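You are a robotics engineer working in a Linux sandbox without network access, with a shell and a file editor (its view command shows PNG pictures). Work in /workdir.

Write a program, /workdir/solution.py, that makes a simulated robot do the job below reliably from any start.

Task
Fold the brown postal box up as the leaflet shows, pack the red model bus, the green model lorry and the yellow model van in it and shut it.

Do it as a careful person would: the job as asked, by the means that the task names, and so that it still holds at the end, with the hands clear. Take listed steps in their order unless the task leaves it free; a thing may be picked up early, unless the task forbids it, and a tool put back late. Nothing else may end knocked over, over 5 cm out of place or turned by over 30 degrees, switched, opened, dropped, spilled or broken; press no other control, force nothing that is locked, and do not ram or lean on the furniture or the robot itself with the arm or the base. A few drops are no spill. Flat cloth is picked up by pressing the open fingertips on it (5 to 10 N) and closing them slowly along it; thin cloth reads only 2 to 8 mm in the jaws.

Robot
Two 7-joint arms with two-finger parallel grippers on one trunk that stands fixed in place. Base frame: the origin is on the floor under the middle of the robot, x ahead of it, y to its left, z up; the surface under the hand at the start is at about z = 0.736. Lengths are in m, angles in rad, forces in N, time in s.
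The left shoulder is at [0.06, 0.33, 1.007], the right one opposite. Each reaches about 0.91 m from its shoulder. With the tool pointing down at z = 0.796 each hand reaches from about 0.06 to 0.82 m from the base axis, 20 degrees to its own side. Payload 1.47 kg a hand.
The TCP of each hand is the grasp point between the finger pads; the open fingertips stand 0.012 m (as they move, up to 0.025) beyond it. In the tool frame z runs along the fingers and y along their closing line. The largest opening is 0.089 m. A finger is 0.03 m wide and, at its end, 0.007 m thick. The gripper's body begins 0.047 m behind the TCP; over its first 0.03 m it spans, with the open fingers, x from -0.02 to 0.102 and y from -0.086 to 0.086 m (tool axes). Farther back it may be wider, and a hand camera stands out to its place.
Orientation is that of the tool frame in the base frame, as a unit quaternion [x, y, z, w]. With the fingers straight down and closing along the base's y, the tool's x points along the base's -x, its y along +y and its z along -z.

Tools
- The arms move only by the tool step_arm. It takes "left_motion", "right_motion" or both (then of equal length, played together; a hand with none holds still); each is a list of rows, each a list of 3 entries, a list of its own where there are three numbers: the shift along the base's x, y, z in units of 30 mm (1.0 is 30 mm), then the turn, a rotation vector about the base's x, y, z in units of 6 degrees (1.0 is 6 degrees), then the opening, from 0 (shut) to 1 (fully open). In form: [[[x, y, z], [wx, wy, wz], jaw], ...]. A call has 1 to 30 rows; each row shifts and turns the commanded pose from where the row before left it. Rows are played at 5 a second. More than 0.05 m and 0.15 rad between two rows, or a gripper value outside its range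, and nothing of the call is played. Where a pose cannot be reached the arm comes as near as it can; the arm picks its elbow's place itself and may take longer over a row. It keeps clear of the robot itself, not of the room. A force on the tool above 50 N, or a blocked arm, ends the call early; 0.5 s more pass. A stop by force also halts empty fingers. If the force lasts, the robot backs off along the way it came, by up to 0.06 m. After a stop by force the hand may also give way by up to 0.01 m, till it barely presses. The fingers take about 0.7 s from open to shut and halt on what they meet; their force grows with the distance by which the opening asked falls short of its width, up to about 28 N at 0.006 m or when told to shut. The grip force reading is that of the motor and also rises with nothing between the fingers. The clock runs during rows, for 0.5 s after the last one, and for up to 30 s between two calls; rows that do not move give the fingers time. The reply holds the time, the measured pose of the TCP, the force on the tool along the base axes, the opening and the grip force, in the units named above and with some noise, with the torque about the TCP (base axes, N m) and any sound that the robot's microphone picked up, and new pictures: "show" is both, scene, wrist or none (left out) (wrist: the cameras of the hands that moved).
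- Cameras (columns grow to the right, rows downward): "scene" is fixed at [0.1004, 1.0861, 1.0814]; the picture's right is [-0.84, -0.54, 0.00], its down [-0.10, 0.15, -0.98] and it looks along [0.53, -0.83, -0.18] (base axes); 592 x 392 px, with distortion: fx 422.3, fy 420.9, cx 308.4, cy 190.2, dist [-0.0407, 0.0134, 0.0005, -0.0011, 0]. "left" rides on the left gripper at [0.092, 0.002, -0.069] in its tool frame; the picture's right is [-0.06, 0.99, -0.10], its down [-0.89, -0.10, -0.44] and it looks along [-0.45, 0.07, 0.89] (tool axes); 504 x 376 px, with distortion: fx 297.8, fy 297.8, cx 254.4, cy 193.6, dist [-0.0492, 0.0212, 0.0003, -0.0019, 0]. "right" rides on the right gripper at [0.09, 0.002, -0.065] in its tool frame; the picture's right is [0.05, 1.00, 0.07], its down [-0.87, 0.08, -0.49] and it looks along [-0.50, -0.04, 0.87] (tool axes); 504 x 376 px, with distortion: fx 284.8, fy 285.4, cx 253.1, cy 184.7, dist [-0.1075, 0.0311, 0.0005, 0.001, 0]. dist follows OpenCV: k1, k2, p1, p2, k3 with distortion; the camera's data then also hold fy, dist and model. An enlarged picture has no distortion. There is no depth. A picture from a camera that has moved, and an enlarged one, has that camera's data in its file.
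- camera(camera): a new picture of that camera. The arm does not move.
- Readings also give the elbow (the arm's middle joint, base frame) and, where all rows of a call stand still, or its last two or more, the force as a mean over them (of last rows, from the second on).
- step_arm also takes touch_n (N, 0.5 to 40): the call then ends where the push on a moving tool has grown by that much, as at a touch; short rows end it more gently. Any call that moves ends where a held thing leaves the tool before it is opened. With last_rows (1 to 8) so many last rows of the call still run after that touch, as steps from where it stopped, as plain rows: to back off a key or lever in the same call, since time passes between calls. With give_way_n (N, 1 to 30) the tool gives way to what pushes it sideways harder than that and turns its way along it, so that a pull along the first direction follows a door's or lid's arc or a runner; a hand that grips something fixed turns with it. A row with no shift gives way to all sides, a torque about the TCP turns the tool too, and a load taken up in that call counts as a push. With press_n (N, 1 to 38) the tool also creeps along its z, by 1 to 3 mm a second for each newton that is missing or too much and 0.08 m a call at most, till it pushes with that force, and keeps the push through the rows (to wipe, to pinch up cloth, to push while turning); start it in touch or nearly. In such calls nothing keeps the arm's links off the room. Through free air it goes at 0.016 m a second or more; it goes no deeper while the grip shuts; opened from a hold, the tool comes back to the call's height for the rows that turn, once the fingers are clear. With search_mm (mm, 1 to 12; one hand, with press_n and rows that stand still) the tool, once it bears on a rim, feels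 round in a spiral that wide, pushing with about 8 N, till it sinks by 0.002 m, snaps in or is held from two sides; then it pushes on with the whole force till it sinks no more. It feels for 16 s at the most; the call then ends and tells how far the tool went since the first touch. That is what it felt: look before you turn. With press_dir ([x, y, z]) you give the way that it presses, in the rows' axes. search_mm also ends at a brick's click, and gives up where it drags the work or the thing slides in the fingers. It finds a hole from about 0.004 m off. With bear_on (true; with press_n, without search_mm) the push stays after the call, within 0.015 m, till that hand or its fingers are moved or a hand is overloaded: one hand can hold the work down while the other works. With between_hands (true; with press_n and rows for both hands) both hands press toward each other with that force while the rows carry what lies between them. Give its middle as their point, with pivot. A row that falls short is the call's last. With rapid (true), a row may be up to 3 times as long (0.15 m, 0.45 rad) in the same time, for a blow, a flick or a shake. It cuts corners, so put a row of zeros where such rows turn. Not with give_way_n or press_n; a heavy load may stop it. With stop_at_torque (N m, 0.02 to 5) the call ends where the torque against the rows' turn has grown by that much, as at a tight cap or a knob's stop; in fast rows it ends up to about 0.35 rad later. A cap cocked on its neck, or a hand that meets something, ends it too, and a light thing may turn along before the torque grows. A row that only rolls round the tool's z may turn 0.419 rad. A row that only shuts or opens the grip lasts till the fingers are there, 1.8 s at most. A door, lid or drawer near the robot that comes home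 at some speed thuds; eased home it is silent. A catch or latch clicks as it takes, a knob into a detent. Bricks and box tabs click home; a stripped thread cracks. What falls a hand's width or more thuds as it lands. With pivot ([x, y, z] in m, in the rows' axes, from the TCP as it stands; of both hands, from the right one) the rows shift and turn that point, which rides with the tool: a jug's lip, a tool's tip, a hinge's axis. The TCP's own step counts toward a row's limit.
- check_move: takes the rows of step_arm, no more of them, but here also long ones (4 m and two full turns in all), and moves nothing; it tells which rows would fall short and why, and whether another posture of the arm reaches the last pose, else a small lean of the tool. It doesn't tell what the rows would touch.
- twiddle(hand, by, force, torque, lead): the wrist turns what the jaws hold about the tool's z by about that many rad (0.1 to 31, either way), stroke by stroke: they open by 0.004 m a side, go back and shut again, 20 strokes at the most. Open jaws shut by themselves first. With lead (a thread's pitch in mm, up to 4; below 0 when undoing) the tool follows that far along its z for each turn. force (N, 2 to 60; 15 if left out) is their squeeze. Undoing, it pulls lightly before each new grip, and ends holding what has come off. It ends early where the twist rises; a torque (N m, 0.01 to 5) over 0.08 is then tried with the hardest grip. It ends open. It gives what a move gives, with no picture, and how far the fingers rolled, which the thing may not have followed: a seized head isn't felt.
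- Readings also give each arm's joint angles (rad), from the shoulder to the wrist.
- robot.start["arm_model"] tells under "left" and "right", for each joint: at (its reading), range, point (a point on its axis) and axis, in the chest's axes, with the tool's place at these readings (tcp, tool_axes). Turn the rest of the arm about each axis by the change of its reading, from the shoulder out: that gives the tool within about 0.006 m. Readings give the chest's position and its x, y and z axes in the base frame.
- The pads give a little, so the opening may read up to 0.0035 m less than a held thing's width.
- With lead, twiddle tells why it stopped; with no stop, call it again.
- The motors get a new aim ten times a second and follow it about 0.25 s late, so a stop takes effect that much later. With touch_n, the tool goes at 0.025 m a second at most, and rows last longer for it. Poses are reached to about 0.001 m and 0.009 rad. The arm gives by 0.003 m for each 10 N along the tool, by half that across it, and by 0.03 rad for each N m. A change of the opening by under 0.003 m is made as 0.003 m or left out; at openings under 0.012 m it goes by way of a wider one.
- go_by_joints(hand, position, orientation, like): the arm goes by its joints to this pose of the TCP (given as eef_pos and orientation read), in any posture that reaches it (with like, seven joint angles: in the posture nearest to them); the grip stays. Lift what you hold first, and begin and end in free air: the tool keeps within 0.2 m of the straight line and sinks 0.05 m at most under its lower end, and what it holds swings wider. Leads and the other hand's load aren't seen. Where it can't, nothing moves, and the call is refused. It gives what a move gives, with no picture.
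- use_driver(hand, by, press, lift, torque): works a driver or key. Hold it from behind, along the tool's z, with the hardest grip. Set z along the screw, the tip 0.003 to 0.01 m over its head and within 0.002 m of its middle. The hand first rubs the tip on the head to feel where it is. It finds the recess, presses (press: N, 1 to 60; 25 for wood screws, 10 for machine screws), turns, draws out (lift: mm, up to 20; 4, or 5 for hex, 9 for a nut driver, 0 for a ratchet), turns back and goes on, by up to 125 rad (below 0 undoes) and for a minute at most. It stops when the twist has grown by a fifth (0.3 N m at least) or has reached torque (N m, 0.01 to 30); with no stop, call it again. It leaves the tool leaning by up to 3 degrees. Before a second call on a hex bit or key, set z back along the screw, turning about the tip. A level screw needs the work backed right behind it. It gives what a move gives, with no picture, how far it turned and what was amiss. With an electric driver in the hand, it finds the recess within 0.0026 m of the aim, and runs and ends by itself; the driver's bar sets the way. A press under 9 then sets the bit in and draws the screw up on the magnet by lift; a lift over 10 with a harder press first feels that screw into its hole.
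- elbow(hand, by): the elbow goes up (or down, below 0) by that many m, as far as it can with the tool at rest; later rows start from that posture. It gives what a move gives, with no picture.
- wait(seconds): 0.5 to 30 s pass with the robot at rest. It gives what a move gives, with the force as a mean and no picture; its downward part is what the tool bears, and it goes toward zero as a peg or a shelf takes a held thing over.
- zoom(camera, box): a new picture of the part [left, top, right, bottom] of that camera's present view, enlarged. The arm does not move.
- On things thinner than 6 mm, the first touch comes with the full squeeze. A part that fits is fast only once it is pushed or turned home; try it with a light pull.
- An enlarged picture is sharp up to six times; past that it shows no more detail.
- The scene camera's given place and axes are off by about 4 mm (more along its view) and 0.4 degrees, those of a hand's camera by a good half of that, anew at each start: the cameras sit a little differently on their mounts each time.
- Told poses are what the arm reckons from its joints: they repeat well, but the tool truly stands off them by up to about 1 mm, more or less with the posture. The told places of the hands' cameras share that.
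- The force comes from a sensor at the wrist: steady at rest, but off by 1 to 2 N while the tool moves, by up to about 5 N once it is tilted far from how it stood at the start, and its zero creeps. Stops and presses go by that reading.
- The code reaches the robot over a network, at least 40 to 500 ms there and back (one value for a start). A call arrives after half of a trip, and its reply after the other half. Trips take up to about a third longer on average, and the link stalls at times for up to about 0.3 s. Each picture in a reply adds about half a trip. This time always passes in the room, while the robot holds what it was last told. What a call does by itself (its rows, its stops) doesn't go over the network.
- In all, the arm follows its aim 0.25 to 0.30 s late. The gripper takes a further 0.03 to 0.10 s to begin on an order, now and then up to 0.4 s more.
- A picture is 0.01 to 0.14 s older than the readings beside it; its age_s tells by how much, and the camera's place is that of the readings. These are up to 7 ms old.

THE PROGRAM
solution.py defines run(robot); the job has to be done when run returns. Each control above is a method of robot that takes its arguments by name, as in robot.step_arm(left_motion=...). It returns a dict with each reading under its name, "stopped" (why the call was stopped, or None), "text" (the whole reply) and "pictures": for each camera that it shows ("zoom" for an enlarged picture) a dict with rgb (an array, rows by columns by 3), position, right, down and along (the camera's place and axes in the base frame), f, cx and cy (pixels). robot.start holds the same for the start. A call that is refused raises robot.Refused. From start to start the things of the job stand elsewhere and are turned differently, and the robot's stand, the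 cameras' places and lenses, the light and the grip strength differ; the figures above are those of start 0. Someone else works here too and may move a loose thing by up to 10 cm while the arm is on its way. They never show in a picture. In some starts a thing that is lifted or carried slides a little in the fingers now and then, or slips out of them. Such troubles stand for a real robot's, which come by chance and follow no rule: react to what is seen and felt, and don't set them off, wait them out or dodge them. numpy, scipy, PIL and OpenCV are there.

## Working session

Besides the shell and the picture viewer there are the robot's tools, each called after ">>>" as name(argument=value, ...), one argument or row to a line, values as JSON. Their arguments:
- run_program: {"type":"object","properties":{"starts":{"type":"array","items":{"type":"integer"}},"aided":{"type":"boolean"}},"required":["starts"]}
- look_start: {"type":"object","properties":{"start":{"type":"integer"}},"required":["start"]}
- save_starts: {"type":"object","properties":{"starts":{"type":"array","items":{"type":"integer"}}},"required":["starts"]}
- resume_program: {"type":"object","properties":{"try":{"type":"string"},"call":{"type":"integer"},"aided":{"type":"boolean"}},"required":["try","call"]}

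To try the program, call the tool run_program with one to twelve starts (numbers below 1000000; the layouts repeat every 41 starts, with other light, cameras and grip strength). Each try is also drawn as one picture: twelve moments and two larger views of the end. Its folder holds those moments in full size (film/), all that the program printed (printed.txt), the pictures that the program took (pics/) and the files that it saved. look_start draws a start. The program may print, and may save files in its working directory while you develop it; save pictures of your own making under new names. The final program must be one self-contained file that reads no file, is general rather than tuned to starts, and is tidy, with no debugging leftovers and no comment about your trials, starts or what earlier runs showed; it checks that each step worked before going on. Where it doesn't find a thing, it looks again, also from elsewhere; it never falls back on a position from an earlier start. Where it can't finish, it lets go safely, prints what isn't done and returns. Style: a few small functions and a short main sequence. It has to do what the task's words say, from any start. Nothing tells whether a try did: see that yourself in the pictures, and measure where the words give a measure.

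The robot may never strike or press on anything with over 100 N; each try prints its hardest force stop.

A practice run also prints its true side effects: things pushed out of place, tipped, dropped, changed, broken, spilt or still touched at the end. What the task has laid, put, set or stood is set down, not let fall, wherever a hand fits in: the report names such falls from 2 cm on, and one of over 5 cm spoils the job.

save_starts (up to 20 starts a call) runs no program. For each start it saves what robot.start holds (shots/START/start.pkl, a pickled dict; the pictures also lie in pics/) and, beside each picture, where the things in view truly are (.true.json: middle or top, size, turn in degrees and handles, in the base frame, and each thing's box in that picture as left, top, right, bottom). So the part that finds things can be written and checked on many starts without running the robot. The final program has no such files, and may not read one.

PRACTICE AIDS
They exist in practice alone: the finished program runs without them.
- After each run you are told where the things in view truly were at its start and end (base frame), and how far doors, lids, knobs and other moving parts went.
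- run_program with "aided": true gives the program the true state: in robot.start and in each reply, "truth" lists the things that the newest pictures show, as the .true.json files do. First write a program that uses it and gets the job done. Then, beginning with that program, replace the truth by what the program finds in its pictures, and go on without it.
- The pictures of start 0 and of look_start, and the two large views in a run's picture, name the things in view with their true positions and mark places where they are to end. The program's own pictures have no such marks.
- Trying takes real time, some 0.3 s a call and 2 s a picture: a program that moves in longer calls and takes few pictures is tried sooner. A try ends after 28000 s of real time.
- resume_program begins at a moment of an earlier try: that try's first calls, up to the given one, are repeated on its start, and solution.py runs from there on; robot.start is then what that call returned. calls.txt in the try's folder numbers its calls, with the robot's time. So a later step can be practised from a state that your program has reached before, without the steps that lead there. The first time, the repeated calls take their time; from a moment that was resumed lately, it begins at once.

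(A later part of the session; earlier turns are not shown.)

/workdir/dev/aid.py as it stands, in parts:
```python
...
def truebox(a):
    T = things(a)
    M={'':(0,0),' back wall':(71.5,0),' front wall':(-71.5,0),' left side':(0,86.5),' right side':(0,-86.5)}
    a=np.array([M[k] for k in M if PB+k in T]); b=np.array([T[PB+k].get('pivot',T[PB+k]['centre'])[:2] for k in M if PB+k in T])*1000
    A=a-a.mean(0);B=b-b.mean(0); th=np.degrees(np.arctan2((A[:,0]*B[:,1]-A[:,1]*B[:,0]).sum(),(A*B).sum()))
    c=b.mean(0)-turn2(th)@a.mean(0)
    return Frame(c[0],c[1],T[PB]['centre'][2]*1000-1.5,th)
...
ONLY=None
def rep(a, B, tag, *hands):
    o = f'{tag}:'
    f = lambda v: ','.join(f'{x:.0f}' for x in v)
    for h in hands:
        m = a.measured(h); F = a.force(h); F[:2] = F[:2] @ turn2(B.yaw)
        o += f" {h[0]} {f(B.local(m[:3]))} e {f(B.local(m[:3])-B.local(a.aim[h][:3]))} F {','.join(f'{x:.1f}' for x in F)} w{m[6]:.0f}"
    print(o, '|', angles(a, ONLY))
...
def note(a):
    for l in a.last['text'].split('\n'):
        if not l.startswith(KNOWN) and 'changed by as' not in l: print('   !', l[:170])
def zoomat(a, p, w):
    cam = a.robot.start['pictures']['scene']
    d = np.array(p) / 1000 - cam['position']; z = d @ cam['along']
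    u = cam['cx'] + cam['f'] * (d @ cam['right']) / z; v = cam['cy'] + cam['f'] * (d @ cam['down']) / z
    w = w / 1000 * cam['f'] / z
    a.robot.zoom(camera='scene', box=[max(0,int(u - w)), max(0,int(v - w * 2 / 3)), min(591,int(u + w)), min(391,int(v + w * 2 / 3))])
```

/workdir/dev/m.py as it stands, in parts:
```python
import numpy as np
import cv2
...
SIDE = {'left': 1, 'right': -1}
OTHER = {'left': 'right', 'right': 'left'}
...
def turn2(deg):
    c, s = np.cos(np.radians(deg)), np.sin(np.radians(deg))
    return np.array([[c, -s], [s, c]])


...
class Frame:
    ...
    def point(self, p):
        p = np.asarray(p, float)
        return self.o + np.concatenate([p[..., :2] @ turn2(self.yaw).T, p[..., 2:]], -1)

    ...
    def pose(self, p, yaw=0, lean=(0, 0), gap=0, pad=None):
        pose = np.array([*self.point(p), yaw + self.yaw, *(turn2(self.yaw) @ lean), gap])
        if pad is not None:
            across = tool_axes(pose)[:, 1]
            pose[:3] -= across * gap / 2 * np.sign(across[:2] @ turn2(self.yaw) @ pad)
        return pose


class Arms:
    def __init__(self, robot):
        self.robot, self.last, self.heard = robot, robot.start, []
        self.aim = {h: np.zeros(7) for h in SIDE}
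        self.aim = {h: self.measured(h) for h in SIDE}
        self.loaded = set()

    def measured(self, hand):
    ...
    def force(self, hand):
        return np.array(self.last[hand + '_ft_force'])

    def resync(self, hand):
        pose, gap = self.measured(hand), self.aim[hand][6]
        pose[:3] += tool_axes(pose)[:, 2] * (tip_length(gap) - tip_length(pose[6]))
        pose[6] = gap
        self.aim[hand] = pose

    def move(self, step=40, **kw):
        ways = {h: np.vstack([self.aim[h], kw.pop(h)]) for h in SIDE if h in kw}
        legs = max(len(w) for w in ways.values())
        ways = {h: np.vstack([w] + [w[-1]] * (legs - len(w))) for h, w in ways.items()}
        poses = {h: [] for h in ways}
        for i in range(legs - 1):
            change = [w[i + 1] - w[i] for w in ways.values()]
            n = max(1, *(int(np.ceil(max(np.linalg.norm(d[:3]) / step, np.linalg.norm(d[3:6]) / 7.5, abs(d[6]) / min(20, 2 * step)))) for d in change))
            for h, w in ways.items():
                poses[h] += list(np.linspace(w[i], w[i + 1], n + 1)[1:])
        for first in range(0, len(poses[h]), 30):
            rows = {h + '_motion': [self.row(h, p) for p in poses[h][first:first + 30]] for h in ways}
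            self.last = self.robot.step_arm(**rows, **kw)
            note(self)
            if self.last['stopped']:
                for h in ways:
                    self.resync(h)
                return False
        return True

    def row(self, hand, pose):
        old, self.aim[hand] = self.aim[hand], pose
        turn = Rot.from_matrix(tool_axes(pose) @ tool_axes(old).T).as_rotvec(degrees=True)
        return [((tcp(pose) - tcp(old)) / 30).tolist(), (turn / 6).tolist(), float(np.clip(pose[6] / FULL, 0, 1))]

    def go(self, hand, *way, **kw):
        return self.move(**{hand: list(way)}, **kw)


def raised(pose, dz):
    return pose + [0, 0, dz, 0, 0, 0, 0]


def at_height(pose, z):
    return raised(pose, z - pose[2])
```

```bash
cd /workdir && for r in 008 009 010; do ls runs/$r*; cut -c1-190 runs/$r*/printed.txt | grep -E "1[3-6][0-9]" | tail -12; done; head -c 1500 runs/010*/log.txt
```

```text
calls.txt
film
film.png
log.txt
pics
printed.txt
solution.py
calls.txt
film
film.png
log.txt
pics
printed.txt
solution.py
tape.pkl
calls.txt
film
film.png
log.txt
pics
printed.txt
solution.py
tape.pkl
[4] pin: r 1,-45,3 e 2,2,3 F -5.6,-8.2,25.4 w0 |  box 471 116 2.5
[5] edge: l 0,113,3 e 0,9,1 F -1.7,16.8,4.4 w47 |  box 471 116 2.6
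[6] up: l 0,76,52 e 0,4,7 F -4.9,7.7,14.2 w46 | LS=74 box 471 116 2.5
[10] pin: l 1,66,3 e 1,-0,3 F -8.8,2.9,25.0 w0 | LS=35 RS=1 box 472 95 3.3
[11] edge: r 2,-112,3 e 2,-8,1 F -2.7,-12.9,7.5 w47 | LS=35 RS=1 box 473 96 3.1
[12] up: r 2,-75,49 e 2,-3,3 F 1.5,-3.9,3.8 w45 | LS=35 RS=77 box 474 96 3.4
[14] free: | LS=11 RS=36 BW=2 box 476 127 2.2 tilt 6
[15] over: l 0,66,30 e 0,-0,-0 F 0.3,-0.1,-0.1 w0 r 1,-66,28 e 1,0,-1 F 0.3,-0.2,-0.1 w0 | LS=25 RS=36 box 476 126 2.2
[16] held: l 0,66,30 e 0,-0,-0 F 0.4,-0.0,-0.1 w0 r 0,-66,29 e 0,-0,-1 F 0.4,-0.3,0.1 w0 | LS=25 RS=36 box 476 126 2.2
[17] rest: | LS=25 RS=36 LW=1 box 476 126 2.2
[18] over: l -0,65,30 e -0,-1,-0 F 0.2,-0.0,-0.4 w0 r 1,-66,29 e 1,-0,-1 F 0.2,-0.2,-0.1 w0 | LS=25 RS=36 box 476 126 2.2
[19] held: l -0,66,30 e -0,-0,-0 F 0.4,-0.1,-0.2 w0 r 1,-66,29 e 1,-0,-0 F 0.3,-0.1,0.0 w0 | LS=25 RS=36 box 476 126 2.2
[20] rest: | LS=25 RS=36 LW=1 box 476 126 2.2
[24] pin: r 0,-45,3 e 1,1,3 F -3.9,-5.4,15.4 w0 | LS=25 RS=36 box 477 127 2.2
[27] e30: l -120,103,10 e 0,-0,1 F 0.5,-0.0,-0.2 w62 | LS=22 RS=36 LFE=-1 box 477 127 2.0
[28] e90: l -86,81,9 e -2,6,-0 F -5.5,11.0,5.6 w64 | LS=30 RS=36 LFE=4 box 491 112 1.1
[29] e130: l -60,86,8 e -2,0,-1 F -3.4,0.9,-0.7 w62 | LS=33 RS=36 LFE=4 box 493 112 -1.1
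[30] pinch: l -47,84,12 e -1,8,3 F -8.7,18.7,16.5 w29 | LS=41 RS=36 LFE=5 box 502 96 -3.1
[31] 
```

```bash
cd /workdir && grep -hE "(LS|RS)=1[3-7][0-9]" runs/00[5-9]*/log.txt -A1 2>/dev/null | cut -c1-190 | head -14
```

```text
[23] top 150: l [1.6, 61.8, 25.5] F[-4.6, 7.6, 6.1] w0.0 | LS=141 LFE=-11 LBE=-11 box 600.6 173.2 1.6 tilt 0
[24] back: | LS=74 LFE=-1 LBE=-1 box 600.6 173.2 1.6 tilt 0
--
[26] top 170: l [2.7, 57.6, 21.5] F[-10.2, 12.8, 19.1] w0.0 | LS=149 LFE=-32 LBE=-32 box 601.2 173.2 1.4 tilt 0
[27] back: | LS=81 LFE=-23 LBE=-23 box 601.2 173.2 1.4 tilt 0
--
[29] top 170: l [1.7, 55.1, 17.7] F[-6.7, 8.0, 11.4] w0.0 | LS=156 LFE=-58 LBE=-58 box 601.6 173.4 1.5 tilt 0
[30] back: | LS=86 LFE=-32 LBE=-32 box 601.6 173.4 1.5 tilt 0
--
[32] top 170: l [2.1, 55.1, 16.1] F[-4.1, 7.3, 8.6] w0.0 | LS=158 LFE=-69 LBE=-69 box 601.8 173.4 1.3 tilt 0
[34] wait: l [2.8, 54.3, 15.7] F[-2.9, 6.4, 8.3] w0.0 | LS=159 LFE=-72 LBE=-72 box 602.2 173.2 1.1 tilt 0
[35] back: | LS=95 LFE=-41 LBE=-41 box 602.2 173.4 1.3 tilt 0
```

```bash
cd /workdir && cat > dev/e8.py <<'E'

run6 = run
def run(robot):
    a, B = run6(robot)
    h = 'left'
    pad = lambda x, z, lean=6, gap=44, y=20: B.pose([x, y, z], 270, (-lean, 0), gap, (-1, 0))
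    a.go(h, pad(-125, 110, 45, 80), pad(-122, 36, 45, 80), step=20); rep(a, B, f'behind', h)
    a.go(h, pad(-104, 38, 45, 80), pad(-88, 47, 45, 80), pad(-75, 50, 45, 80), step=6); rep(a, B, f'FW', h)
    zoomat(a, B.point([-60,40,60]), 130)
    for z, l, g in ((50, 45, 50), (50, 25, 45), (49, 12, 42), (45, 4, 40), (35, 4, 34), (25, 4, 24), (18, 2, 14), (16, 0, 4)):
        a.go(h, pad(-75, z, l, g), step=5); rep(a, B, f'over {z} {l} {g}', h)
    zoomat(a, B.point([-60,40,40]), 100)
    a.go(h, pad(-90, 16, 0, 40), step=8); rep(a, B, 'open', h)
    zoomat(a, B.point([-60,40,40]), 100)
    return a, B
E
./mk "m aid e5 e6 e8" 019 96
```

```text
019_start4
```

>>> resume_program(
  try="019_start4",
  call=96,
  aided=true,
)

```text
start 4: the program ran to its end; ended at 283 s after 14 calls; force stops 0; side effects: flat box is still touched; picture: runs/021_start4/film.png
truly, at the start (base frame, m): brown postal box middle [0.47, 0.114, 0.745], turned -87.0 degrees; red model bus middle [0.377, -0.203, 0.763], turned 48.0 degrees; brown postal box inside top [0.471, 0.114, 0.747], turned -87.0 degrees; green model lorry middle [0.431, -0.237, 0.764], turned -119.0 degrees; yellow model van middle [0.509, -0.253, 0.763], turned -168.0 degrees; model board middle [0.449, -0.241, 0.748], turned 50.0 degrees; brown postal box front wall middle [0.373, 0.109, 0.745], turned to -0.0 degrees (shut 90.0, open 0.0); brown postal box wall top middle [0.344, 0.108, 0.745], turned to -0.0 degrees (shut 90.0, open 0.0); brown postal box inner wall middle [0.315, 0.107, 0.745], turned to -0.0 degrees (shut 90.0, open 0.0); brown postal box right front ear middle [0.377, -0.002, 0.745], turned to -0.0 degrees (shut 90.0, open 0.0); brown postal box right side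 middle [0.475, 0.002, 0.745], turned to -0.0 degrees (shut 90.0, open 0.0); brown postal box left front ear middle [0.367, 0.221, 0.745], turned to -0.0 degrees (shut 90.0, open 0.0); brown postal box left side middle [0.465, 0.226, 0.745], turned to -0.0 degrees (shut 90.0, open 0.0); brown postal box right back ear middle [0.571, 0.006, 0.745], turned to 0.0 degrees (shut 90.0, open 0.0); brown postal box back wall middle [0.567, 0.118, 0.745], turned to -0.0 degrees (shut 90.0, open 0.0); brown postal box left back ear middle [0.561, 0.23, 0.745], turned to 0.0 degrees (shut 90.0, open 0.0)
truly, at the end (base frame, m): brown postal box middle [0.476, 0.116, 0.745], turned -88.0 degrees; red model bus middle [0.377, -0.203, 0.763], turned 48.0 degrees; brown postal box inside top [0.477, 0.116, 0.747], turned -88.0 degrees; green model lorry middle [0.431, -0.237, 0.764], turned -119.0 degrees; yellow model van middle [0.509, -0.253, 0.763], turned -168.0 degrees; brown postal box right back ear middle [0.549, 0.053, 0.777], turned to 85.1 degrees (shut 90.0, open 0.0); brown postal box inner wall middle [0.364, 0.112, 0.81], turned to 52.8 degrees (shut 90.0, open 0.0); brown postal box back wall middle [0.573, 0.12, 0.745], turned to 0.0 degrees (shut 90.0, open 0.0); brown postal box wall top middle [0.364, 0.111, 0.783], turned to 0.3 degrees (shut 90.0, open 0.0); brown postal box left front ear middle [0.398, 0.178, 0.777], turned to 77.8 degrees (shut 90.0, open 0.0); brown postal box right side middle [0.48, 0.023, 0.77], turned to 74.5 degrees (shut 90.0, open 0.0); brown postal box front wall middle [0.385, 0.112, 0.763], turned to 43.0 degrees (shut 90.0, open 0.0); brown postal box left back ear middle [0.544, 0.185, 0.777], turned to 83.9 degrees (shut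 90.0, open 0.0); brown postal box right front ear middle [0.404, 0.047, 0.778], turned to 77.8 degrees (shut 90.0, open 0.0); brown postal box left side middle [0.472, 0.209, 0.77], turned to 75.7 degrees (shut 90.0, open 0.0); brown postal box lid middle [0.665, 0.124, 0.745], turned to -0.0 degrees (shut 90.0, open 0.0)
truly, parts that move: brown postal box front wall turns from 90 (shut) to 0 (open) degrees: -0 at the start, -0 to 49.5 on the way, 43 at the end; brown postal box wall top turns from 90 (shut) to 0 (open) degrees: -0 at the start, -0 to 0.8 on the way, 0.3 at the end; brown postal box inner wall turns from 90 (shut) to 0 (open) degrees: -0 at the start, -0 to 55.9 on the way, 52.8 at the end; brown postal box right front ear turns from 90 (shut) to 0 (open) degrees: -0 at the start, -0 to 77.8 on the way, 77.8 at the end; brown postal box right side turns from 90 (shut) to 0 (open) degrees: -0 at the start, -0 to 74.5 on the way, 74.5 at the end; brown postal box left front ear turns from 90 (shut) to 0 (open) degrees: -0 at the start, -0 to 77.8 on the way, 77.8 at the end; brown postal box left side turns from 90 (shut) to 0 (open) degrees: -0 at the start, -0 to 75.7 on the way, 75.7 at the end; brown postal box right back ear turns from 90 (shut) to 0 (open) degrees: 0 at the start, 0 to 85.1 on the way, 85.1 at the end
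```

```bash
cd /workdir && ./lg 3 3 0.7
```

```text
runs/021_start4
[96] open: l -55,31,124 e 0,1,-1 F 0.0,0.3,0.0 w40 | LS=76 RS=74 LFE=78 RFE=78 FW=50 WT=1 IW=56 box 476 116 2.4
[97]    ! left hand out of reach, approached as far as the arm can: row 8 (row 8: the arm would meet the robot's body; short by 0.019 m and 0.0 rad)
[97] behind: l -96,21,121 e -2,1,56 F -0.3,-0.2,0.2 w80 | LS=76 RS=74 LFE=78 RFE=78 FW=50 WT=1 IW=56 box 476 116 2.4
[98] FW: l -49,21,134 e -2,1,56 F 0.2,-0.7,0.2 w80 | LS=76 RS=74 LFE=78 RFE=78 FW=50 WT=1 IW=56 box 476 116 2.5
[100] over 50 45 50: l -60,22,124 e -2,2,56 F 0.1,-0.1,0.4 w50 | LS=76 RS=74 LFE=78 RFE=78 FW=50 WT=1 IW=56 box 476 116 2.4
[101] over 50 25 45: l -57,21,116 e -2,1,56 F -0.1,0.0,0.0 w44 | LS=76 RS=74 LFE=78 RFE=78 FW=50 WT=1 IW=56 box 476 116 2.4
[102] over 49 12 42: l -57,21,109 e -3,1,56 F -0.0,-0.3,-0.2 w41 | LS=76 RS=74 LFE=78 RFE=78 FW=50 WT=1 IW=56 box 476 116 2.4
[103] over 45 4 40: l -57,21,103 e -2,1,56 F 0.7,-0.4,-0.4 w41 | LS=76 RS=74 LFE=78 RFE=78 FW=50 WT=1 IW=56 box 476 116 2.4
[104] over 35 4 34: l -60,22,93 e -2,2,57 F 0.4,-0.1,-0.2 w36 | LS=76 RS=74 LFE=78 RFE=78 FW=50 WT=1 IW=56 box 476 116 2.4
[105] over 25 4 24: l -65,21,82 e -2,1,56 F 0.2,-0.4,-0.1 w24 | LS=76 RS=74 LFE=78 RFE=78 FW=50 WT=1 IW=56 box 476 116 2.4
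[106] over 18 2 14: l -71,21,75 e -3,1,56 F 0.1,-0.2,-0.4 w14 | LS=76 RS=74 LFE=78 RFE=78 FW=50 WT=1 IW=56 box 476 116 2.4
[107] over 16 0 4: l -76,22,73 e -3,2,57 F 0.7,-0.3,-0.5 w4 | LS=76 RS=74 LFE=78 RFE=78 FW=50 WT=1 IW=56 box 476 116 2.4
[109] open: l -72,22,73 e -2,2,57 F 0.4,-0.1,-0.6 w40 | LS=76 RS=74 LFE=78 RFE=78 FW=43 IW=53 box 476 116 2.4
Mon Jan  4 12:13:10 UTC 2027
```

View /workdir/tmp/a.png

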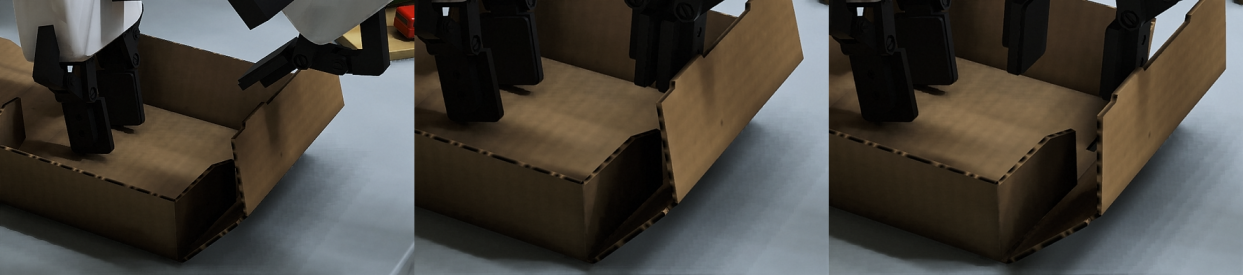

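```bash
cd /workdir && python3 - <<'E'
s=open('dev/e8.py').read()
s=s.replace("pad(-125, 110, 45, 80), pad(-122, 36, 45, 80)","pad(-125, 110, 20, 80), pad(-120, 36, 20, 80)")
s=s.replace("pad(-104, 38, 45, 80), pad(-88, 47, 45, 80), pad(-75, 50, 45, 80)","pad(-104, 38, 22, 80), pad(-88, 47, 30, 80), pad(-75, 51, 42, 80)")
s=s.replace("(50, 45, 50)","(51, 42, 48)")
open('dev/e8.py','w').write(s)
E
./mk "m aid e5 e6 e8" 019 96
```

```text
019_start4
```

>>> resume_program(
  try="019_start4",
  call=96,
  aided=true,
)

```text
start 4: the program ran to its end; ended at 286 s after 14 calls; force stops 4, the hardest at 60 N; side effects: flat box is still touched; flat box front is still touched; flat box inner is still touched; picture: runs/022_start4/film.png
truly, at the start (base frame, m): brown postal box middle [0.47, 0.114, 0.745], turned -87.0 degrees; red model bus middle [0.377, -0.203, 0.763], turned 48.0 degrees; brown postal box inside top [0.471, 0.114, 0.747], turned -87.0 degrees; green model lorry middle [0.431, -0.237, 0.764], turned -119.0 degrees; yellow model van middle [0.509, -0.253, 0.763], turned -168.0 degrees; model board middle [0.449, -0.241, 0.748], turned 50.0 degrees; brown postal box front wall middle [0.373, 0.109, 0.745], turned to -0.0 degrees (shut 90.0, open 0.0); brown postal box wall top middle [0.344, 0.108, 0.745], turned to -0.0 degrees (shut 90.0, open 0.0); brown postal box inner wall middle [0.315, 0.107, 0.745], turned to -0.0 degrees (shut 90.0, open 0.0); brown postal box right front ear middle [0.377, -0.002, 0.745], turned to -0.0 degrees (shut 90.0, open 0.0); brown postal box right side middle [0.475, 0.002, 0.745], turned to -0.0 degrees (shut 90.0, open 0.0); brown postal box left front ear middle [0.367,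 0.221, 0.745], turned to -0.0 degrees (shut 90.0, open 0.0); brown postal box left side middle [0.465, 0.226, 0.745], turned to -0.0 degrees (shut 90.0, open 0.0); brown postal box right back ear middle [0.571, 0.006, 0.745], turned to 0.0 degrees (shut 90.0, open 0.0); brown postal box back wall middle [0.567, 0.118, 0.745], turned to -0.0 degrees (shut 90.0, open 0.0); brown postal box left back ear middle [0.561, 0.23, 0.745], turned to 0.0 degrees (shut 90.0, open 0.0)
truly, at the end (base frame, m): brown postal box middle [0.469, 0.115, 0.745], turned -85.0 degrees; red model bus middle [0.377, -0.203, 0.763], turned 48.0 degrees; brown postal box inside top [0.471, 0.115, 0.747], turned -85.0 degrees; green model lorry middle [0.431, -0.237, 0.764], turned -119.0 degrees; yellow model van middle [0.509, -0.253, 0.763], turned -168.0 degrees; brown postal box inner wall middle [0.414, 0.111, 0.781], turned to 122.6 degrees (shut 90.0, open 0.0); brown postal box wall top middle [0.399, 0.11, 0.8], turned to 24.3 degrees (shut 90.0, open 0.0); brown postal box front wall middle [0.398, 0.11, 0.771], turned to 89.9 degrees (shut 90.0, open 0.0); brown postal box right back ear middle [0.544, 0.061, 0.773], turned to 84.7 degrees (shut 90.0, open 0.0); brown postal box left front ear middle [0.396, 0.169, 0.773], turned to 89.6 degrees (shut 90.0, open 0.0); brown postal box back wall middle [0.566, 0.123, 0.745], turned to 0.0 degrees (shut 90.0, open 0.0); brown postal box right side middle [0.476, 0.027, 0.771], turned to 85.8 degrees (shut 90.0, open 0.0); brown postal box left back ear middle [0.535, 0.181, 0.773], turned to 83.6 degrees (shut 90.0, open 0.0); brown postal box left side middle [0.462, 0.203, 0.771], turned to 85.8 degrees (shut 90.0, open 0.0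); brown postal box lid middle [0.658, 0.13, 0.745], turned to -0.0 degrees (shut 90.0, open 0.0); brown postal box right lid wing middle [0.669, 0.03, 0.745], turned to 0.0 degrees (shut 90.0, open 0.0)
truly, parts that move: brown postal box front wall turns from 90 (shut) to 0 (open) degrees: -0 at the start, -0 to 92.2 on the way, 89.9 at the end; brown postal box wall top turns from 90 (shut) to 0 (open) degrees: -0 at the start, -0.3 to 24.3 on the way, 24.3 at the end; brown postal box inner wall turns from 90 (shut) to 0 (open) degrees: -0 at the start, -0 to 122.6 on the way, 122.6 at the end; brown postal box right front ear turns from 90 (shut) to 0 (open) degrees: -0 at the start, -0 to 99.5 on the way, 89.6 at the end; brown postal box right side turns from 90 (shut) to 0 (open) degrees: -0 at the start, -0 to 85.8 on the way, 85.8 at the end; brown postal box left front ear turns from 90 (shut) to 0 (open) degrees: -0 at the start, -0 to 98.2 on the way, 89.6 at the end; brown postal box left side turns from 90 (shut) to 0 (open) degrees: -0 at the start, -0 to 85.8 on the way, 85.8 at the end; brown postal box right back ear turns from 90 (shut) to 0 (open) degrees: 0 at the start, 0 to 85.1 on the way, 84.7 at the end
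```

```bash
cd /workdir && ./lg 3 3 0.7
```

```text
runs/022_start4
[96] open: l -55,31,124 e 0,1,-1 F 0.0,0.3,0.0 w40 | LS=76 RS=74 LFE=78 RFE=78 FW=50 WT=1 IW=56 box 476 116 2.4
[97] behind: l -82,21,49 e 1,1,-1 F 0.3,-0.6,0.0 w80 | LS=76 RS=74 LFE=78 RFE=78 FW=50 WT=1 IW=56 box 476 116 2.4
[98] FW: l -45,21,77 e -0,1,-1 F -1.6,-1.1,-1.0 w81 | LS=74 RS=73 LFE=89 RFE=89 FW=87 WT=1 IW=56 box 476 116 2.5
[100] over 51 42 48: l -57,21,67 e 0,1,-0 F -1.6,0.6,1.5 w48 | LS=74 RS=73 LFE=90 RFE=90 FW=88 IW=60 box 476 116 2.4
[101] over 50 25 45: l -53,21,61 e 1,1,2 F -0.6,1.3,5.4 w45 | LS=75 RS=75 LFE=96 RFE=98 FW=92 WT=2 IW=71 box 476 116 2.4
[102] over 49 12 42: l -50,21,60 e 5,1,6 F -6.3,7.6,23.9 w45 | LS=76 RS=76 LFE=98 RFE=99 FW=92 WT=4 IW=78 box 476 116 2.4
[103] over 45 4 40: l -47,20,55 e 8,0,9 F -3.8,8.2,26.1 w51 | LS=77 RS=77 LFE=98 RFE=99 FW=92 WT=2 IW=86 box 476 116 2.4
[104]    ! stopped in row 3 (left hand): the force on the tool passed its limit at 53 N (the readings are from after the stop); the commanded pose is now the measured one
[104] over 35 4 34: l -45,19,56 e -0,0,1 F -4.3,1.0,11.9 w41 | LS=79 RS=79 LFE=98 RFE=100 FW=92 WT=4 IW=88 box 483 115 2.6
[105]    ! stopped in row 5 (left hand): the force on the tool passed its limit at 59 N (the readings are from after the stop); the commanded pose is now the measured one
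[105] over 25 4 24: l -44,18,54 e -0,0,1 F -3.3,1.0,4.1 w34 | LS=80 RS=80 LFE=97 RFE=98 FW=92 WT=2 IW=94 box 486 114 2.5
[106]    ! stopped in row 6 (left hand): the force on the tool passed its limit at 60 N (the readings are from after the stop); the commanded pose is now the measured one
[106] over 18 2 14: l -45,17,53 e -0,0,0 F -2.1,0.1,2.8 w28 | LS=81 RS=81 LFE=96 RFE=97 FW=91 IW=103 box 489 114 2.4
[107]    ! stopped in row 8 (left hand): the force on the tool passed its limit at 56 N (the readings are from after the stop); the commanded pose is now the measured one
[107] over 16 0 4: l -51,17,47 e 0,-0,-0 F -1.0,-0.2,0.8 w17 | LS=84 RS=84 LFE=90 RFE=90 FW=90 WT=13 IW=121 box 491 114 2.4
[109] open: l -64,16,23 e 6,-4,7 F 6.6,-2.2,12.0 w45 | LS=86 RS=86 LFE=90 RFE=90 FW=90 WT=23 IW=121 box 469 115 4.5
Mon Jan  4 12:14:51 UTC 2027
```

View /workdir/tmp/a.png

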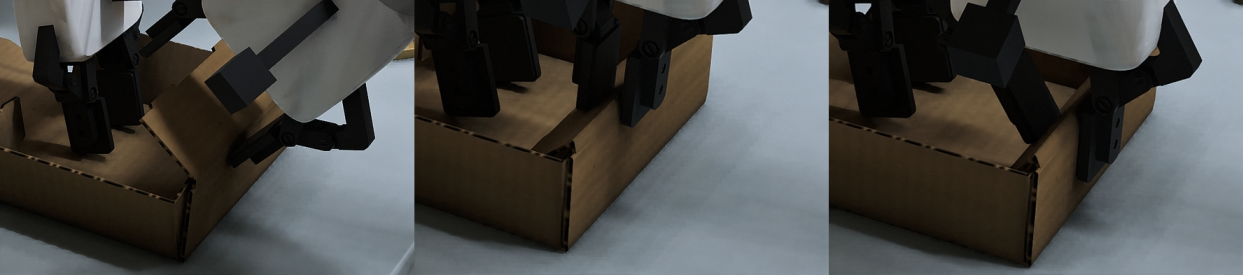

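```bash
cd /workdir
python3 - <<'E'
s=open('dev/e8.py').read()
s=s.replace("    a.go(h, pad(-125, 110","""    global ONLY; ONLY = None
    top = lambda x, z, g: B.pose([x, 0, z], -180, (0, 0), g)
    p = raised(a.measured('right'), 20); p[6] = 40
    a.go('right', p, step=8); a.resync('right')
    a.go('right', top(50, 75, 60), top(68, 75, 88), top(68, 60, 88), step=15)
    a.resync('right')
    for x, z, g in ((68, 55, 88), (66, 50, 76), (63, 45, 66), (60, 42, 66)):
        a.go('right', top(x, z, g), step=3); rep(a, B, 'ears', 'right')
    a.go('right', *[a.aim['right']] * 3, press_n=15, bear_on=True, press_dir=[0, 0, -1]); rep(a, B, 'ears', 'right')
    B2 = truebox(a); B.o[:2] = B2.o[:2]; B.yaw = B2.yaw
    a.go(h, pad(-125, 110""")
open('dev/e8.py','w').write(s)
E
./mk "m aid e5 e6 e8" 019 96
```

```text
019_start4
```

>>> resume_program(
  try="019_start4",
  call=96,
  aided=true,
)

```text
start 4: the program ran to its end; ended at 295 s after 21 calls; force stops 0; side effects: flat box inner is still touched; picture: runs/023_start4/film.png
truly, at the start (base frame, m): brown postal box middle [0.47, 0.114, 0.745], turned -87.0 degrees; red model bus middle [0.377, -0.203, 0.763], turned 48.0 degrees; brown postal box inside top [0.471, 0.114, 0.747], turned -87.0 degrees; green model lorry middle [0.431, -0.237, 0.764], turned -119.0 degrees; yellow model van middle [0.509, -0.253, 0.763], turned -168.0 degrees; model board middle [0.449, -0.241, 0.748], turned 50.0 degrees; brown postal box front wall middle [0.373, 0.109, 0.745], turned to -0.0 degrees (shut 90.0, open 0.0); brown postal box wall top middle [0.344, 0.108, 0.745], turned to -0.0 degrees (shut 90.0, open 0.0); brown postal box inner wall middle [0.315, 0.107, 0.745], turned to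 -0.0 degrees (shut 90.0, open 0.0); brown postal box right front ear middle [0.377, -0.002, 0.745], turned to -0.0 degrees (shut 90.0, open 0.0); brown postal box right side middle [0.475, 0.002, 0.745], turned to -0.0 degrees (shut 90.0, open 0.0); brown postal box left front ear middle [0.367, 0.221, 0.745], turned to -0.0 degrees (shut 90.0, open 0.0); brown postal box left side middle [0.465, 0.226, 0.745], turned to -0.0 degrees (shut 90.0, open 0.0); brown postal box right back ear middle [0.571, 0.006, 0.745], turned to 0.0 degrees (shut 90.0, open 0.0); brown postal box back wall middle [0.567, 0.118, 0.745], turned to -0.0 degrees (shut 90.0, open 0.0); brown postal box left back ear middle [0.561, 0.23, 0.745], turned to 0.0 degrees (shut 90.0, open 0.0)
truly, at the end (base frame, m): brown postal box middle [0.504, 0.12, 0.745], turned -87.0 degrees; red model bus middle [0.377, -0.203, 0.763], turned 48.0 degrees; brown postal box inside top [0.506, 0.12, 0.747], turned -87.0 degrees; green model lorry middle [0.431, -0.237, 0.764], turned -119.0 degrees; yellow model van middle [0.509, -0.253, 0.763], turned -168.0 degrees; brown postal box wall top middle [0.388, 0.113, 0.777], turned to 1.4 degrees (shut 90.0, open 0.0); brown postal box inner wall middle [0.39, 0.113, 0.804], turned to 63.5 degrees (shut 90.0, open 0.0); brown postal box front wall middle [0.412, 0.114, 0.76], turned to 35.7 degrees (shut 90.0, open 0.0); brown postal box left front ear middle [0.424, 0.179, 0.776], turned to 73.5 degrees (shut 90.0, open 0.0); brown postal box right back ear middle [0.579, 0.059, 0.777], turned to 84.8 degrees (shut 90.0, open 0.0); brown postal box back wall middle [0.601, 0.126, 0.745], turned to -0.0 degrees (shut 90.0, open 0.0); brown postal box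 left back ear middle [0.572, 0.187, 0.776], turned to 83.6 degrees (shut 90.0, open 0.0); brown postal box right front ear middle [0.434, 0.05, 0.777], turned to 77.8 degrees (shut 90.0, open 0.0); brown postal box right side middle [0.51, 0.027, 0.77], turned to 75.0 degrees (shut 90.0, open 0.0); brown postal box left side middle [0.499, 0.211, 0.771], turned to 79.1 degrees (shut 90.0, open 0.0); brown postal box lid middle [0.693, 0.131, 0.745], turned to 0.0 degrees (shut 90.0, open 0.0)
truly, parts that move: brown postal box front wall turns from 90 (shut) to 0 (open) degrees: -0 at the start, -0 to 61.1 on the way, 35.7 at the end; brown postal box wall top turns from 90 (shut) to 0 (open) degrees: -0 at the start, -0 to 7.3 on the way, 1.4 at the end; brown postal box inner wall turns from 90 (shut) to 0 (open) degrees: -0 at the start, -0 to 63.5 on the way, 63.5 at the end; brown postal box right front ear turns from 90 (shut) to 0 (open) degrees: -0 at the start, -0 to 88.5 on the way, 77.8 at the end; brown postal box right side turns from 90 (shut) to 0 (open) degrees: -0 at the start, -0 to 92 on the way, 75 at the end; brown postal box left front ear turns from 90 (shut) to 0 (open) degrees: -0 at the start, -0 to 88.5 on the way, 73.5 at the end; brown postal box left side turns from 90 (shut) to 0 (open) degrees: -0 at the start, -0 to 92 on the way, 79.1 at the end; brown postal box right back ear turns from 90 (shut) to 0 (open) degrees: 0 at the start, 0 to 92.8 on the way, 84.8 at the end
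```

```bash
cd /workdir && ./lg 3 3 0.7
```

```text
runs/023_start4
[96] open: l -55,31,124 e 0,1,-1 F 0.0,0.3,0.0 w40 | LS=76 RS=74 LFE=78 RFE=78 FW=50 WT=1 IW=56 box 476 116 2.4
[97]    ! stopped in row 5 (right hand): the held thing left the tool; the commanded pose is now the measured one
[99] ears: r 68,0,57 e 0,0,2 F 0.3,-0.8,2.3 w89 | LS=76 RS=75 LFE=78 RFE=78 LBE=83 RBE=83 FW=49 WT=1 IW=56 box 475 115 2.4
[100] ears: r 66,-0,51 e -0,-0,1 F 1.0,-0.5,2.7 w76 | LS=84 RS=82 LFE=81 RFE=80 LBE=86 RBE=86 FW=47 WT=1 IW=56 box 475 115 2.4
[101] ears: r 63,-0,46 e -0,-0,1 F 0.8,-0.3,3.5 w64 | LS=90 RS=88 LFE=86 RFE=85 LBE=89 RBE=89 FW=46 WT=1 IW=56 box 475 115 2.4
[102] ears: r 59,-1,44 e -1,-1,2 F 0.9,-0.2,3.7 w65 | LS=92 RS=91 LFE=88 RFE=88 LBE=93 RBE=93 FW=46 WT=1 IW=56 box 474 115 2.4
[103] ears: r 60,1,36 e 0,1,-6 F 0.8,-0.7,4.9 w68 | LS=92 RS=92 LFE=88 RFE=88 LBE=91 RBE=91 FW=46 WT=1 IW=56 box 474 115 2.4
[104] behind: l -82,21,49 e 0,1,-0 F 0.3,-0.3,0.1 w80 | LS=92 RS=92 LFE=88 RFE=88 LBE=88 RBE=89 FW=46 WT=1 IW=56 box 474 115 2.4
[105]    ! stopped in row 3 (right hand): the held thing left the tool; the commanded pose is now the measured one
[105] FW: l -71,21,50 e 0,0,-0 F -0.5,-0.4,-0.3 w80 | LS=82 RS=92 LFE=80 RFE=88 LBE=82 RBE=87 FW=48 WT=1 IW=56 box 474 115 2.2
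[107] over 51 42 48: l -57,20,68 e 0,0,1 F -0.1,0.3,0.0 w48 | LS=79 RS=78 LFE=79 RFE=78 LBE=84 RBE=85 FW=52 IW=55 BW=1 LID=1 box 504 117 2.5 tilt 2
[108] over 50 25 45: l -55,20,60 e -0,-0,1 F 0.0,0.0,-0.2 w45 | LS=79 RS=78 LFE=78 RFE=78 LBE=84 RBE=85 FW=49 IW=55 box 509 116 2.4
[109] over 49 12 42: l -55,20,54 e -0,-0,1 F 0.1,-0.2,-0.3 w41 | LS=79 RS=78 LFE=78 RFE=78 LBE=84 RBE=85 FW=48 IW=55 box 510 116 2.0
[110] over 45 4 40: l -56,19,47 e -1,-1,1 F -2.1,0.3,0.3 w39 | LS=79 RS=78 LFE=78 RFE=78 LBE=84 RBE=85 FW=48 IW=55 box 511 116 2.2
[111] over 35 4 34: l -58,20,37 e -0,0,1 F 0.3,-0.2,-0.3 w34 | LS=79 RS=78 LFE=77 RFE=78 LBE=84 RBE=85 FW=48 IW=55 box 512 116 2.0
[112] over 25 4 24: l -60,19,33 e 3,-1,7 F 0.1,1.9,14.0 w28 | LS=78 RS=76 LFE=79 RFE=78 LBE=84 RBE=85 FW=54 WT=2 IW=55 BW=-1 LID=-1 box 511 116 2.6 tilt 8
[113] over 18 2 14: l -58,19,34 e 10,-1,16 F 5.3,7.8,29.0 w25 | LS=77 RS=75 LFE=80 RFE=80 LBE=84 RBE=85 FW=61 WT=6 IW=55 BW=-1 LID=-1 box 511 116 2.6 tilt 9
[114] over 16 0 4: l -58,19,34 e 15,-1,18 F 11.0,7.4,31.2 w25 | LS=77 RS=75 LFE=81 RFE=80 LBE=84 RBE=85 FW=61 WT=7 IW=55 BW=-1 LID=-1 box 511 116 2.6 tilt 9
[116] open: l -70,20,17 e -0,-0,1 F -0.0,-0.2,0.6 w40 | LS=79 RS=75 LFE=74 RFE=78 LBE=84 RBE=85 FW=36 WT=1 IW=64 box 504 120 3.3
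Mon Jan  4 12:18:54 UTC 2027
```

View /workdir/tmp/a.png

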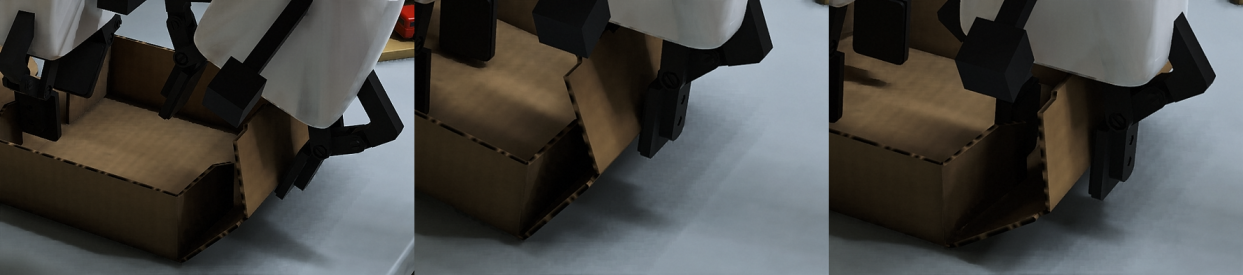

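```bash
cd /workdir
python3 - <<'E'
s=open('dev/m.py').read()
old=s[s.index("        for first in range(0, len(poses[h]), 30):"):s.index("    def row(")]
new='''        while poses[h]:
            rows = {h + '_motion': [self.row(h, p) for p in poses[h][:30]] for h in ways}
            self.last = self.robot.step_arm(**rows, **kw)
            note(self)
            done, why = 30, self.last['stopped']
            if why or 'out of reach' in self.last['text']:
                for hand in SIDE:
                    self.resync(hand)
                if self.holding or 'left the tool' not in str(why):
                    return False
                done = int(re.search(r'stopped in row (\\d+)', self.last['text']).group(1)) - 1
            poses = {h: p[done:] for h, p in poses.items()}
        return True

'''
s=s.replace(old,new).replace("self.loaded = set()","self.loaded, self.holding = set(), False").replace("import numpy","import re\nimport numpy",1)
open('dev/m2.py','w').write(s)
E
cat > dev/f1.py <<'E'

def retrue(a, B):
    B2 = truebox(a); B.o[:2] = B2.o[:2]; B.yaw = B2.yaw

def unpin(a, h):
    p = a.measured(h); p[6] = a.aim[h][6]
    a.go(h, at_height(p, a.aim[h][2] + 14), at_height(p, a.aim[h][2] + 30), step=8)
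    a.resync(h); a.loaded.discard(h)

def hop(a, B, clear=95, **goal):
    z = B.o[2] + clear
    for h in a.loaded & set(goal):
        unpin(a, h)
    a.move(**{h: [at_height(a.aim[h], max(z, a.aim[h][2])), at_height(p, max(z, p[2])), p] for h, p in goal.items()}, step=30)

def pin(a, B, h, force=28, pull=(0, 0)):
    p = at_height(a.aim[h], B.o[2] + 6)
    out = (p[:2] - [60, SIDE[h] * 330]) / 1000
    deep = raised(p, -force / 2.4); deep[:2] -= .4 * force * out
    a.go(h, p, deep, step=5)
    for k in range(2):
        p = a.aim[h].copy(); p[:2] += 0.6 * (a.force(h)[:2] + turn2(B.yaw) @ pull)
        a.go(h, p, p, p, press_n=force, bear_on=True, press_dir=[0, 0, -1])
    a.loaded.add(h); retrue(a, B)
    rep(a, B, 'pin', h)

def cs(t):
    return np.cos(np.radians(t)), np.sin(np.radians(t))

class Crease:
    def __init__(self, box, point, out, yaw, reach=0):
        self.box, self.point, self.out, self.yaw, self.reach = box, np.array(point), np.array(out), yaw, reach
    def at(self, out, z, lean=6, gap=44):
        return self.box.pose([*(self.point + self.out * out), z], self.yaw, self.out * lean, gap, self.out)
    def arc(self, t, F0=12):
        F = np.interp(t, [35, 70], [F0, 10]); c, s = cs(t)
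        return self.at(self.reach * c + s - F * c / 1.3, 1 + (self.reach + 1) * s - c - F * s / 2.8, np.interp(t, [60, 150], [6, 28]), np.interp(t, [60, 130], [44, 20]))

def fold_flat(a, B, h, c, angle, hold=5, F0=12):
    R = c.reach
    a.resync(h); a.go(h, c.at(R + 4, 6), c.at(R + 4, -1), c.at(R + 4, -1), raised(c.arc(0, F0), -1), step=4); rep(a, B, 'edge', h)
    a.go(h, *[c.arc(t, F0) for t in range(5, 91, 5)], step=6); rep(a, B, '90', h)
    a.go(h, *[c.arc(t) for t in np.linspace(96, angle, 10)], step=8); rep(a, B, 'over', h)
    a.last = a.robot.wait(seconds=hold); rep(a, B, 'held', h)
    a.go(h, c.arc(125), c.at(0, R - 8, 15, 30), c.at(30, R - 5, 6, 60), step=10); rep(a, B, 'rest', h)

def holder(B, h):
    s = SIDE[h]
    return B.pose([0, s * 38, 18], s * 270, (0, s * 16), 60)

def lift_side(a, B, h, angle):
    s = SIDE[h]
    c = Crease(B, (0, s * 86.5), (0, s), s * 180, 50.5)
    hop(a, B, **{h: c.at(59, 15), OTHER[h]: holder(B, OTHER[h])})
    pin(a, B, OTHER[h], 28, (0, 4 * s))
    fold_flat(a, B, h, c, angle)

def ear(a, B, h, e, g):
    s = SIDE[h]
    def corner(t, r=42):
        c, n = cs(t)
        return B.pose([e * (68.2 + r * c + 16), s * (86.5 - r * n + 8 * max(c, 0)), 9], s * 180, (0, 0), 62, (0, -s))
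    hop(a, B, 75, **{h: B.pose([e * 120, s * 142, 9], s * 180, (0, 0), 62, (0, -s))})
    shut = B.pose([e * 46, s * 88, 9], s * 180, (0, 0), g, (0, s))
    a.go(h, *[corner(t) for t in (0, 30, 60, 90, 110, 130)], shut, shut, step=9); rep(a, B, 'pinch', h)
    a.go(h, B.pose([e * 90, s * 112, 9], s * 180, (0, 0), 88, (0, s)), step=12); rep(a, B, 'open', h)

def front(a, B):
    h = 'left'
    c = Crease(B, (-129.5, -10), (-1, 0), 270, 47.5)
    hop(a, B, left=c.at(57, 15), right=B.pose([35, -20, 18], -180, (18, 0), 40))
    pin(a, B, 'right', 30, (-5, 0))
    fold_flat(a, B, h, c, 160, 3, 14)
    retrue(a, B)
    c = Crease(B, (-71.5, 10), (-1, 0), 270)
    a.go(h, c.at(78, 25, 0, 50), c.at(57.5, 25, 0, 0), c.at(57.5, 25, 0, 0), step=8); rep(a, B, f'grip', h)
    def car(t):
        l = t / 5
        return c.at(57 * cs(t)[0] - 23 * cs(l)[1], 2 + 23 * cs(l)[0] + 56 * cs(t)[1], -l, 0)
    a.go(h, *[car(t) for t in range(8, 89, 8)], step=9); rep(a, B, f'carry', h)
    a.go(h, c.at(14, 76, 0, 60), c.at(18, 48, 28, 80), step=10); rep(a, B, f'open', h)

def run(robot):
    a = Arms(robot); B = truebox(a)
    for h, t in (('left', 156), ('right', 162)):
        lift_side(a, B, h, t)
        ear(a, B, h, -1, 17); ear(a, B, h, 1, 17)
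    front(a, B)
    return a, B
E
cat > dev/f2.py <<'E'

def roll(a, B):
    h = 'left'
    c = Crease(B, (-71.5, 10), (-1, 0), 270)
    a.go(h, c.at(3.5, 51, 42, 80), step=6); rep(a, B, f'FW', h)
    for z, l, g in ((51, 42, 48), (50, 25, 45), (49, 12, 42), (45, 4, 40), (35, 4, 34), (25, 4, 24), (18, 2, 14), (16, 0, 4)):
        a.go(h, c.at(3.5, z, l, g), step=5); rep(a, B, f'over {z} {l} {g}', h)
    zoomat(a, B.point([-60,40,40]), 100)
    a.go(h, c.at(18, 16, 0, 40), step=8); rep(a, B, 'open', h)
    zoomat(a, B.point([-60,40,40]), 100)
run1 = run
def run(robot):
    a, B = run1(robot)
    roll(a, B)
    return a, B
E
./mk "m2 aid f1 f2"
```

```text
(no output)
```

>>> run_program(
  starts=[4],
  aided=true,
)

```text
start 4: the program ran to its end; ended at 162 s after 59 calls; force stops 0; side effects: flat box is still touched; flat box inner is still touched; picture: runs/024_start4/film.png
truly, at the start (base frame, m): brown postal box middle [0.47, 0.114, 0.745], turned -87.0 degrees; red model bus middle [0.377, -0.203, 0.763], turned 48.0 degrees; brown postal box inside top [0.471, 0.114, 0.747], turned -87.0 degrees; green model lorry middle [0.431, -0.237, 0.764], turned -119.0 degrees; yellow model van middle [0.509, -0.253, 0.763], turned -168.0 degrees; model board middle [0.449, -0.241, 0.748], turned 50.0 degrees; brown postal box front wall middle [0.373, 0.109, 0.745], turned to -0.0 degrees (shut 90.0, open 0.0); brown postal box wall top middle [0.344, 0.108, 0.745], turned to -0.0 degrees (shut 90.0, open 0.0); brown postal box inner wall middle [0.315, 0.107, 0.745], turned to -0.0 degrees (shut 90.0, open 0.0); brown postal box right front ear middle [0.377, -0.002, 0.745], turned to -0.0 degrees (shut 90.0, open 0.0); brown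 postal box right side middle [0.475, 0.002, 0.745], turned to -0.0 degrees (shut 90.0, open 0.0); brown postal box left front ear middle [0.367, 0.221, 0.745], turned to -0.0 degrees (shut 90.0, open 0.0); brown postal box left side middle [0.465, 0.226, 0.745], turned to -0.0 degrees (shut 90.0, open 0.0); brown postal box right back ear middle [0.571, 0.006, 0.745], turned to 0.0 degrees (shut 90.0, open 0.0); brown postal box back wall middle [0.567, 0.118, 0.745], turned to -0.0 degrees (shut 90.0, open 0.0); brown postal box left back ear middle [0.561, 0.23, 0.745], turned to 0.0 degrees (shut 90.0, open 0.0)
truly, at the end (base frame, m): brown postal box middle [0.47, 0.114, 0.745], turned -87.0 degrees; red model bus middle [0.377, -0.203, 0.763], turned 48.0 degrees; brown postal box inside top [0.472, 0.114, 0.747], turned -87.0 degrees; green model lorry middle [0.431, -0.237, 0.764], turned -119.0 degrees; yellow model van middle [0.509, -0.253, 0.763], turned -168.0 degrees; brown postal box inner wall middle [0.384, 0.109, 0.792], turned to 117.0 degrees (shut 90.0, open 0.0); brown postal box front wall middle [0.381, 0.109, 0.764], turned to 46.1 degrees (shut 90.0, open 0.0); brown postal box wall top middle [0.361, 0.108, 0.785], turned to 5.6 degrees (shut 90.0, open 0.0); brown postal box right back ear middle [0.545, 0.059, 0.77], turned to 83.4 degrees (shut 90.0, open 0.0); brown postal box left front ear middle [0.401, 0.167, 0.771], turned to 92.3 degrees (shut 90.0, open 0.0); brown postal box back wall middle [0.568, 0.118, 0.745], turned to 0.0 degrees (shut 90.0, open 0.0); brown postal box right front ear middle [0.405, 0.054, 0.77], turned to 89.1 degrees (shut 90.0, open 0.0); brown postal box right side middle [0.475, 0.028, 0.771],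 turned to 91.1 degrees (shut 90.0, open 0.0); brown postal box left back ear middle [0.539, 0.175, 0.771], turned to 84.4 degrees (shut 90.0, open 0.0); brown postal box left side middle [0.466, 0.2, 0.771], turned to 90.4 degrees (shut 90.0, open 0.0); brown postal box lid middle [0.66, 0.123, 0.745], turned to -0.0 degrees (shut 90.0, open 0.0)
truly, parts that move: brown postal box front wall turns from 90 (shut) to 0 (open) degrees: -0 at the start, -0 to 87.5 on the way, 46.1 at the end; brown postal box wall top turns from 90 (shut) to 0 (open) degrees: -0 at the start, -1.8 to 11.5 on the way, 5.6 at the end; brown postal box inner wall turns from 90 (shut) to 0 (open) degrees: -0 at the start, -0 to 152.3 on the way, 117 at the end; brown postal box right front ear turns from 90 (shut) to 0 (open) degrees: -0 at the start, -62.9 to 159.3 on the way, 89.1 at the end; brown postal box right side turns from 90 (shut) to 0 (open) degrees: -0 at the start, -0 to 156.1 on the way, 91.1 at the end; brown postal box left front ear turns from 90 (shut) to 0 (open) degrees: -0 at the start, -29.8 to 159.6 on the way, 92.3 at the end; brown postal box left side turns from 90 (shut) to 0 (open) degrees: -0 at the start, -0 to 147.3 on the way, 90.4 at the end; brown postal box right back ear turns from 90 (shut) to 0 (open) degrees: 0 at the start, -62.9 to 159.2 on the way, 83.4 at the end
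```

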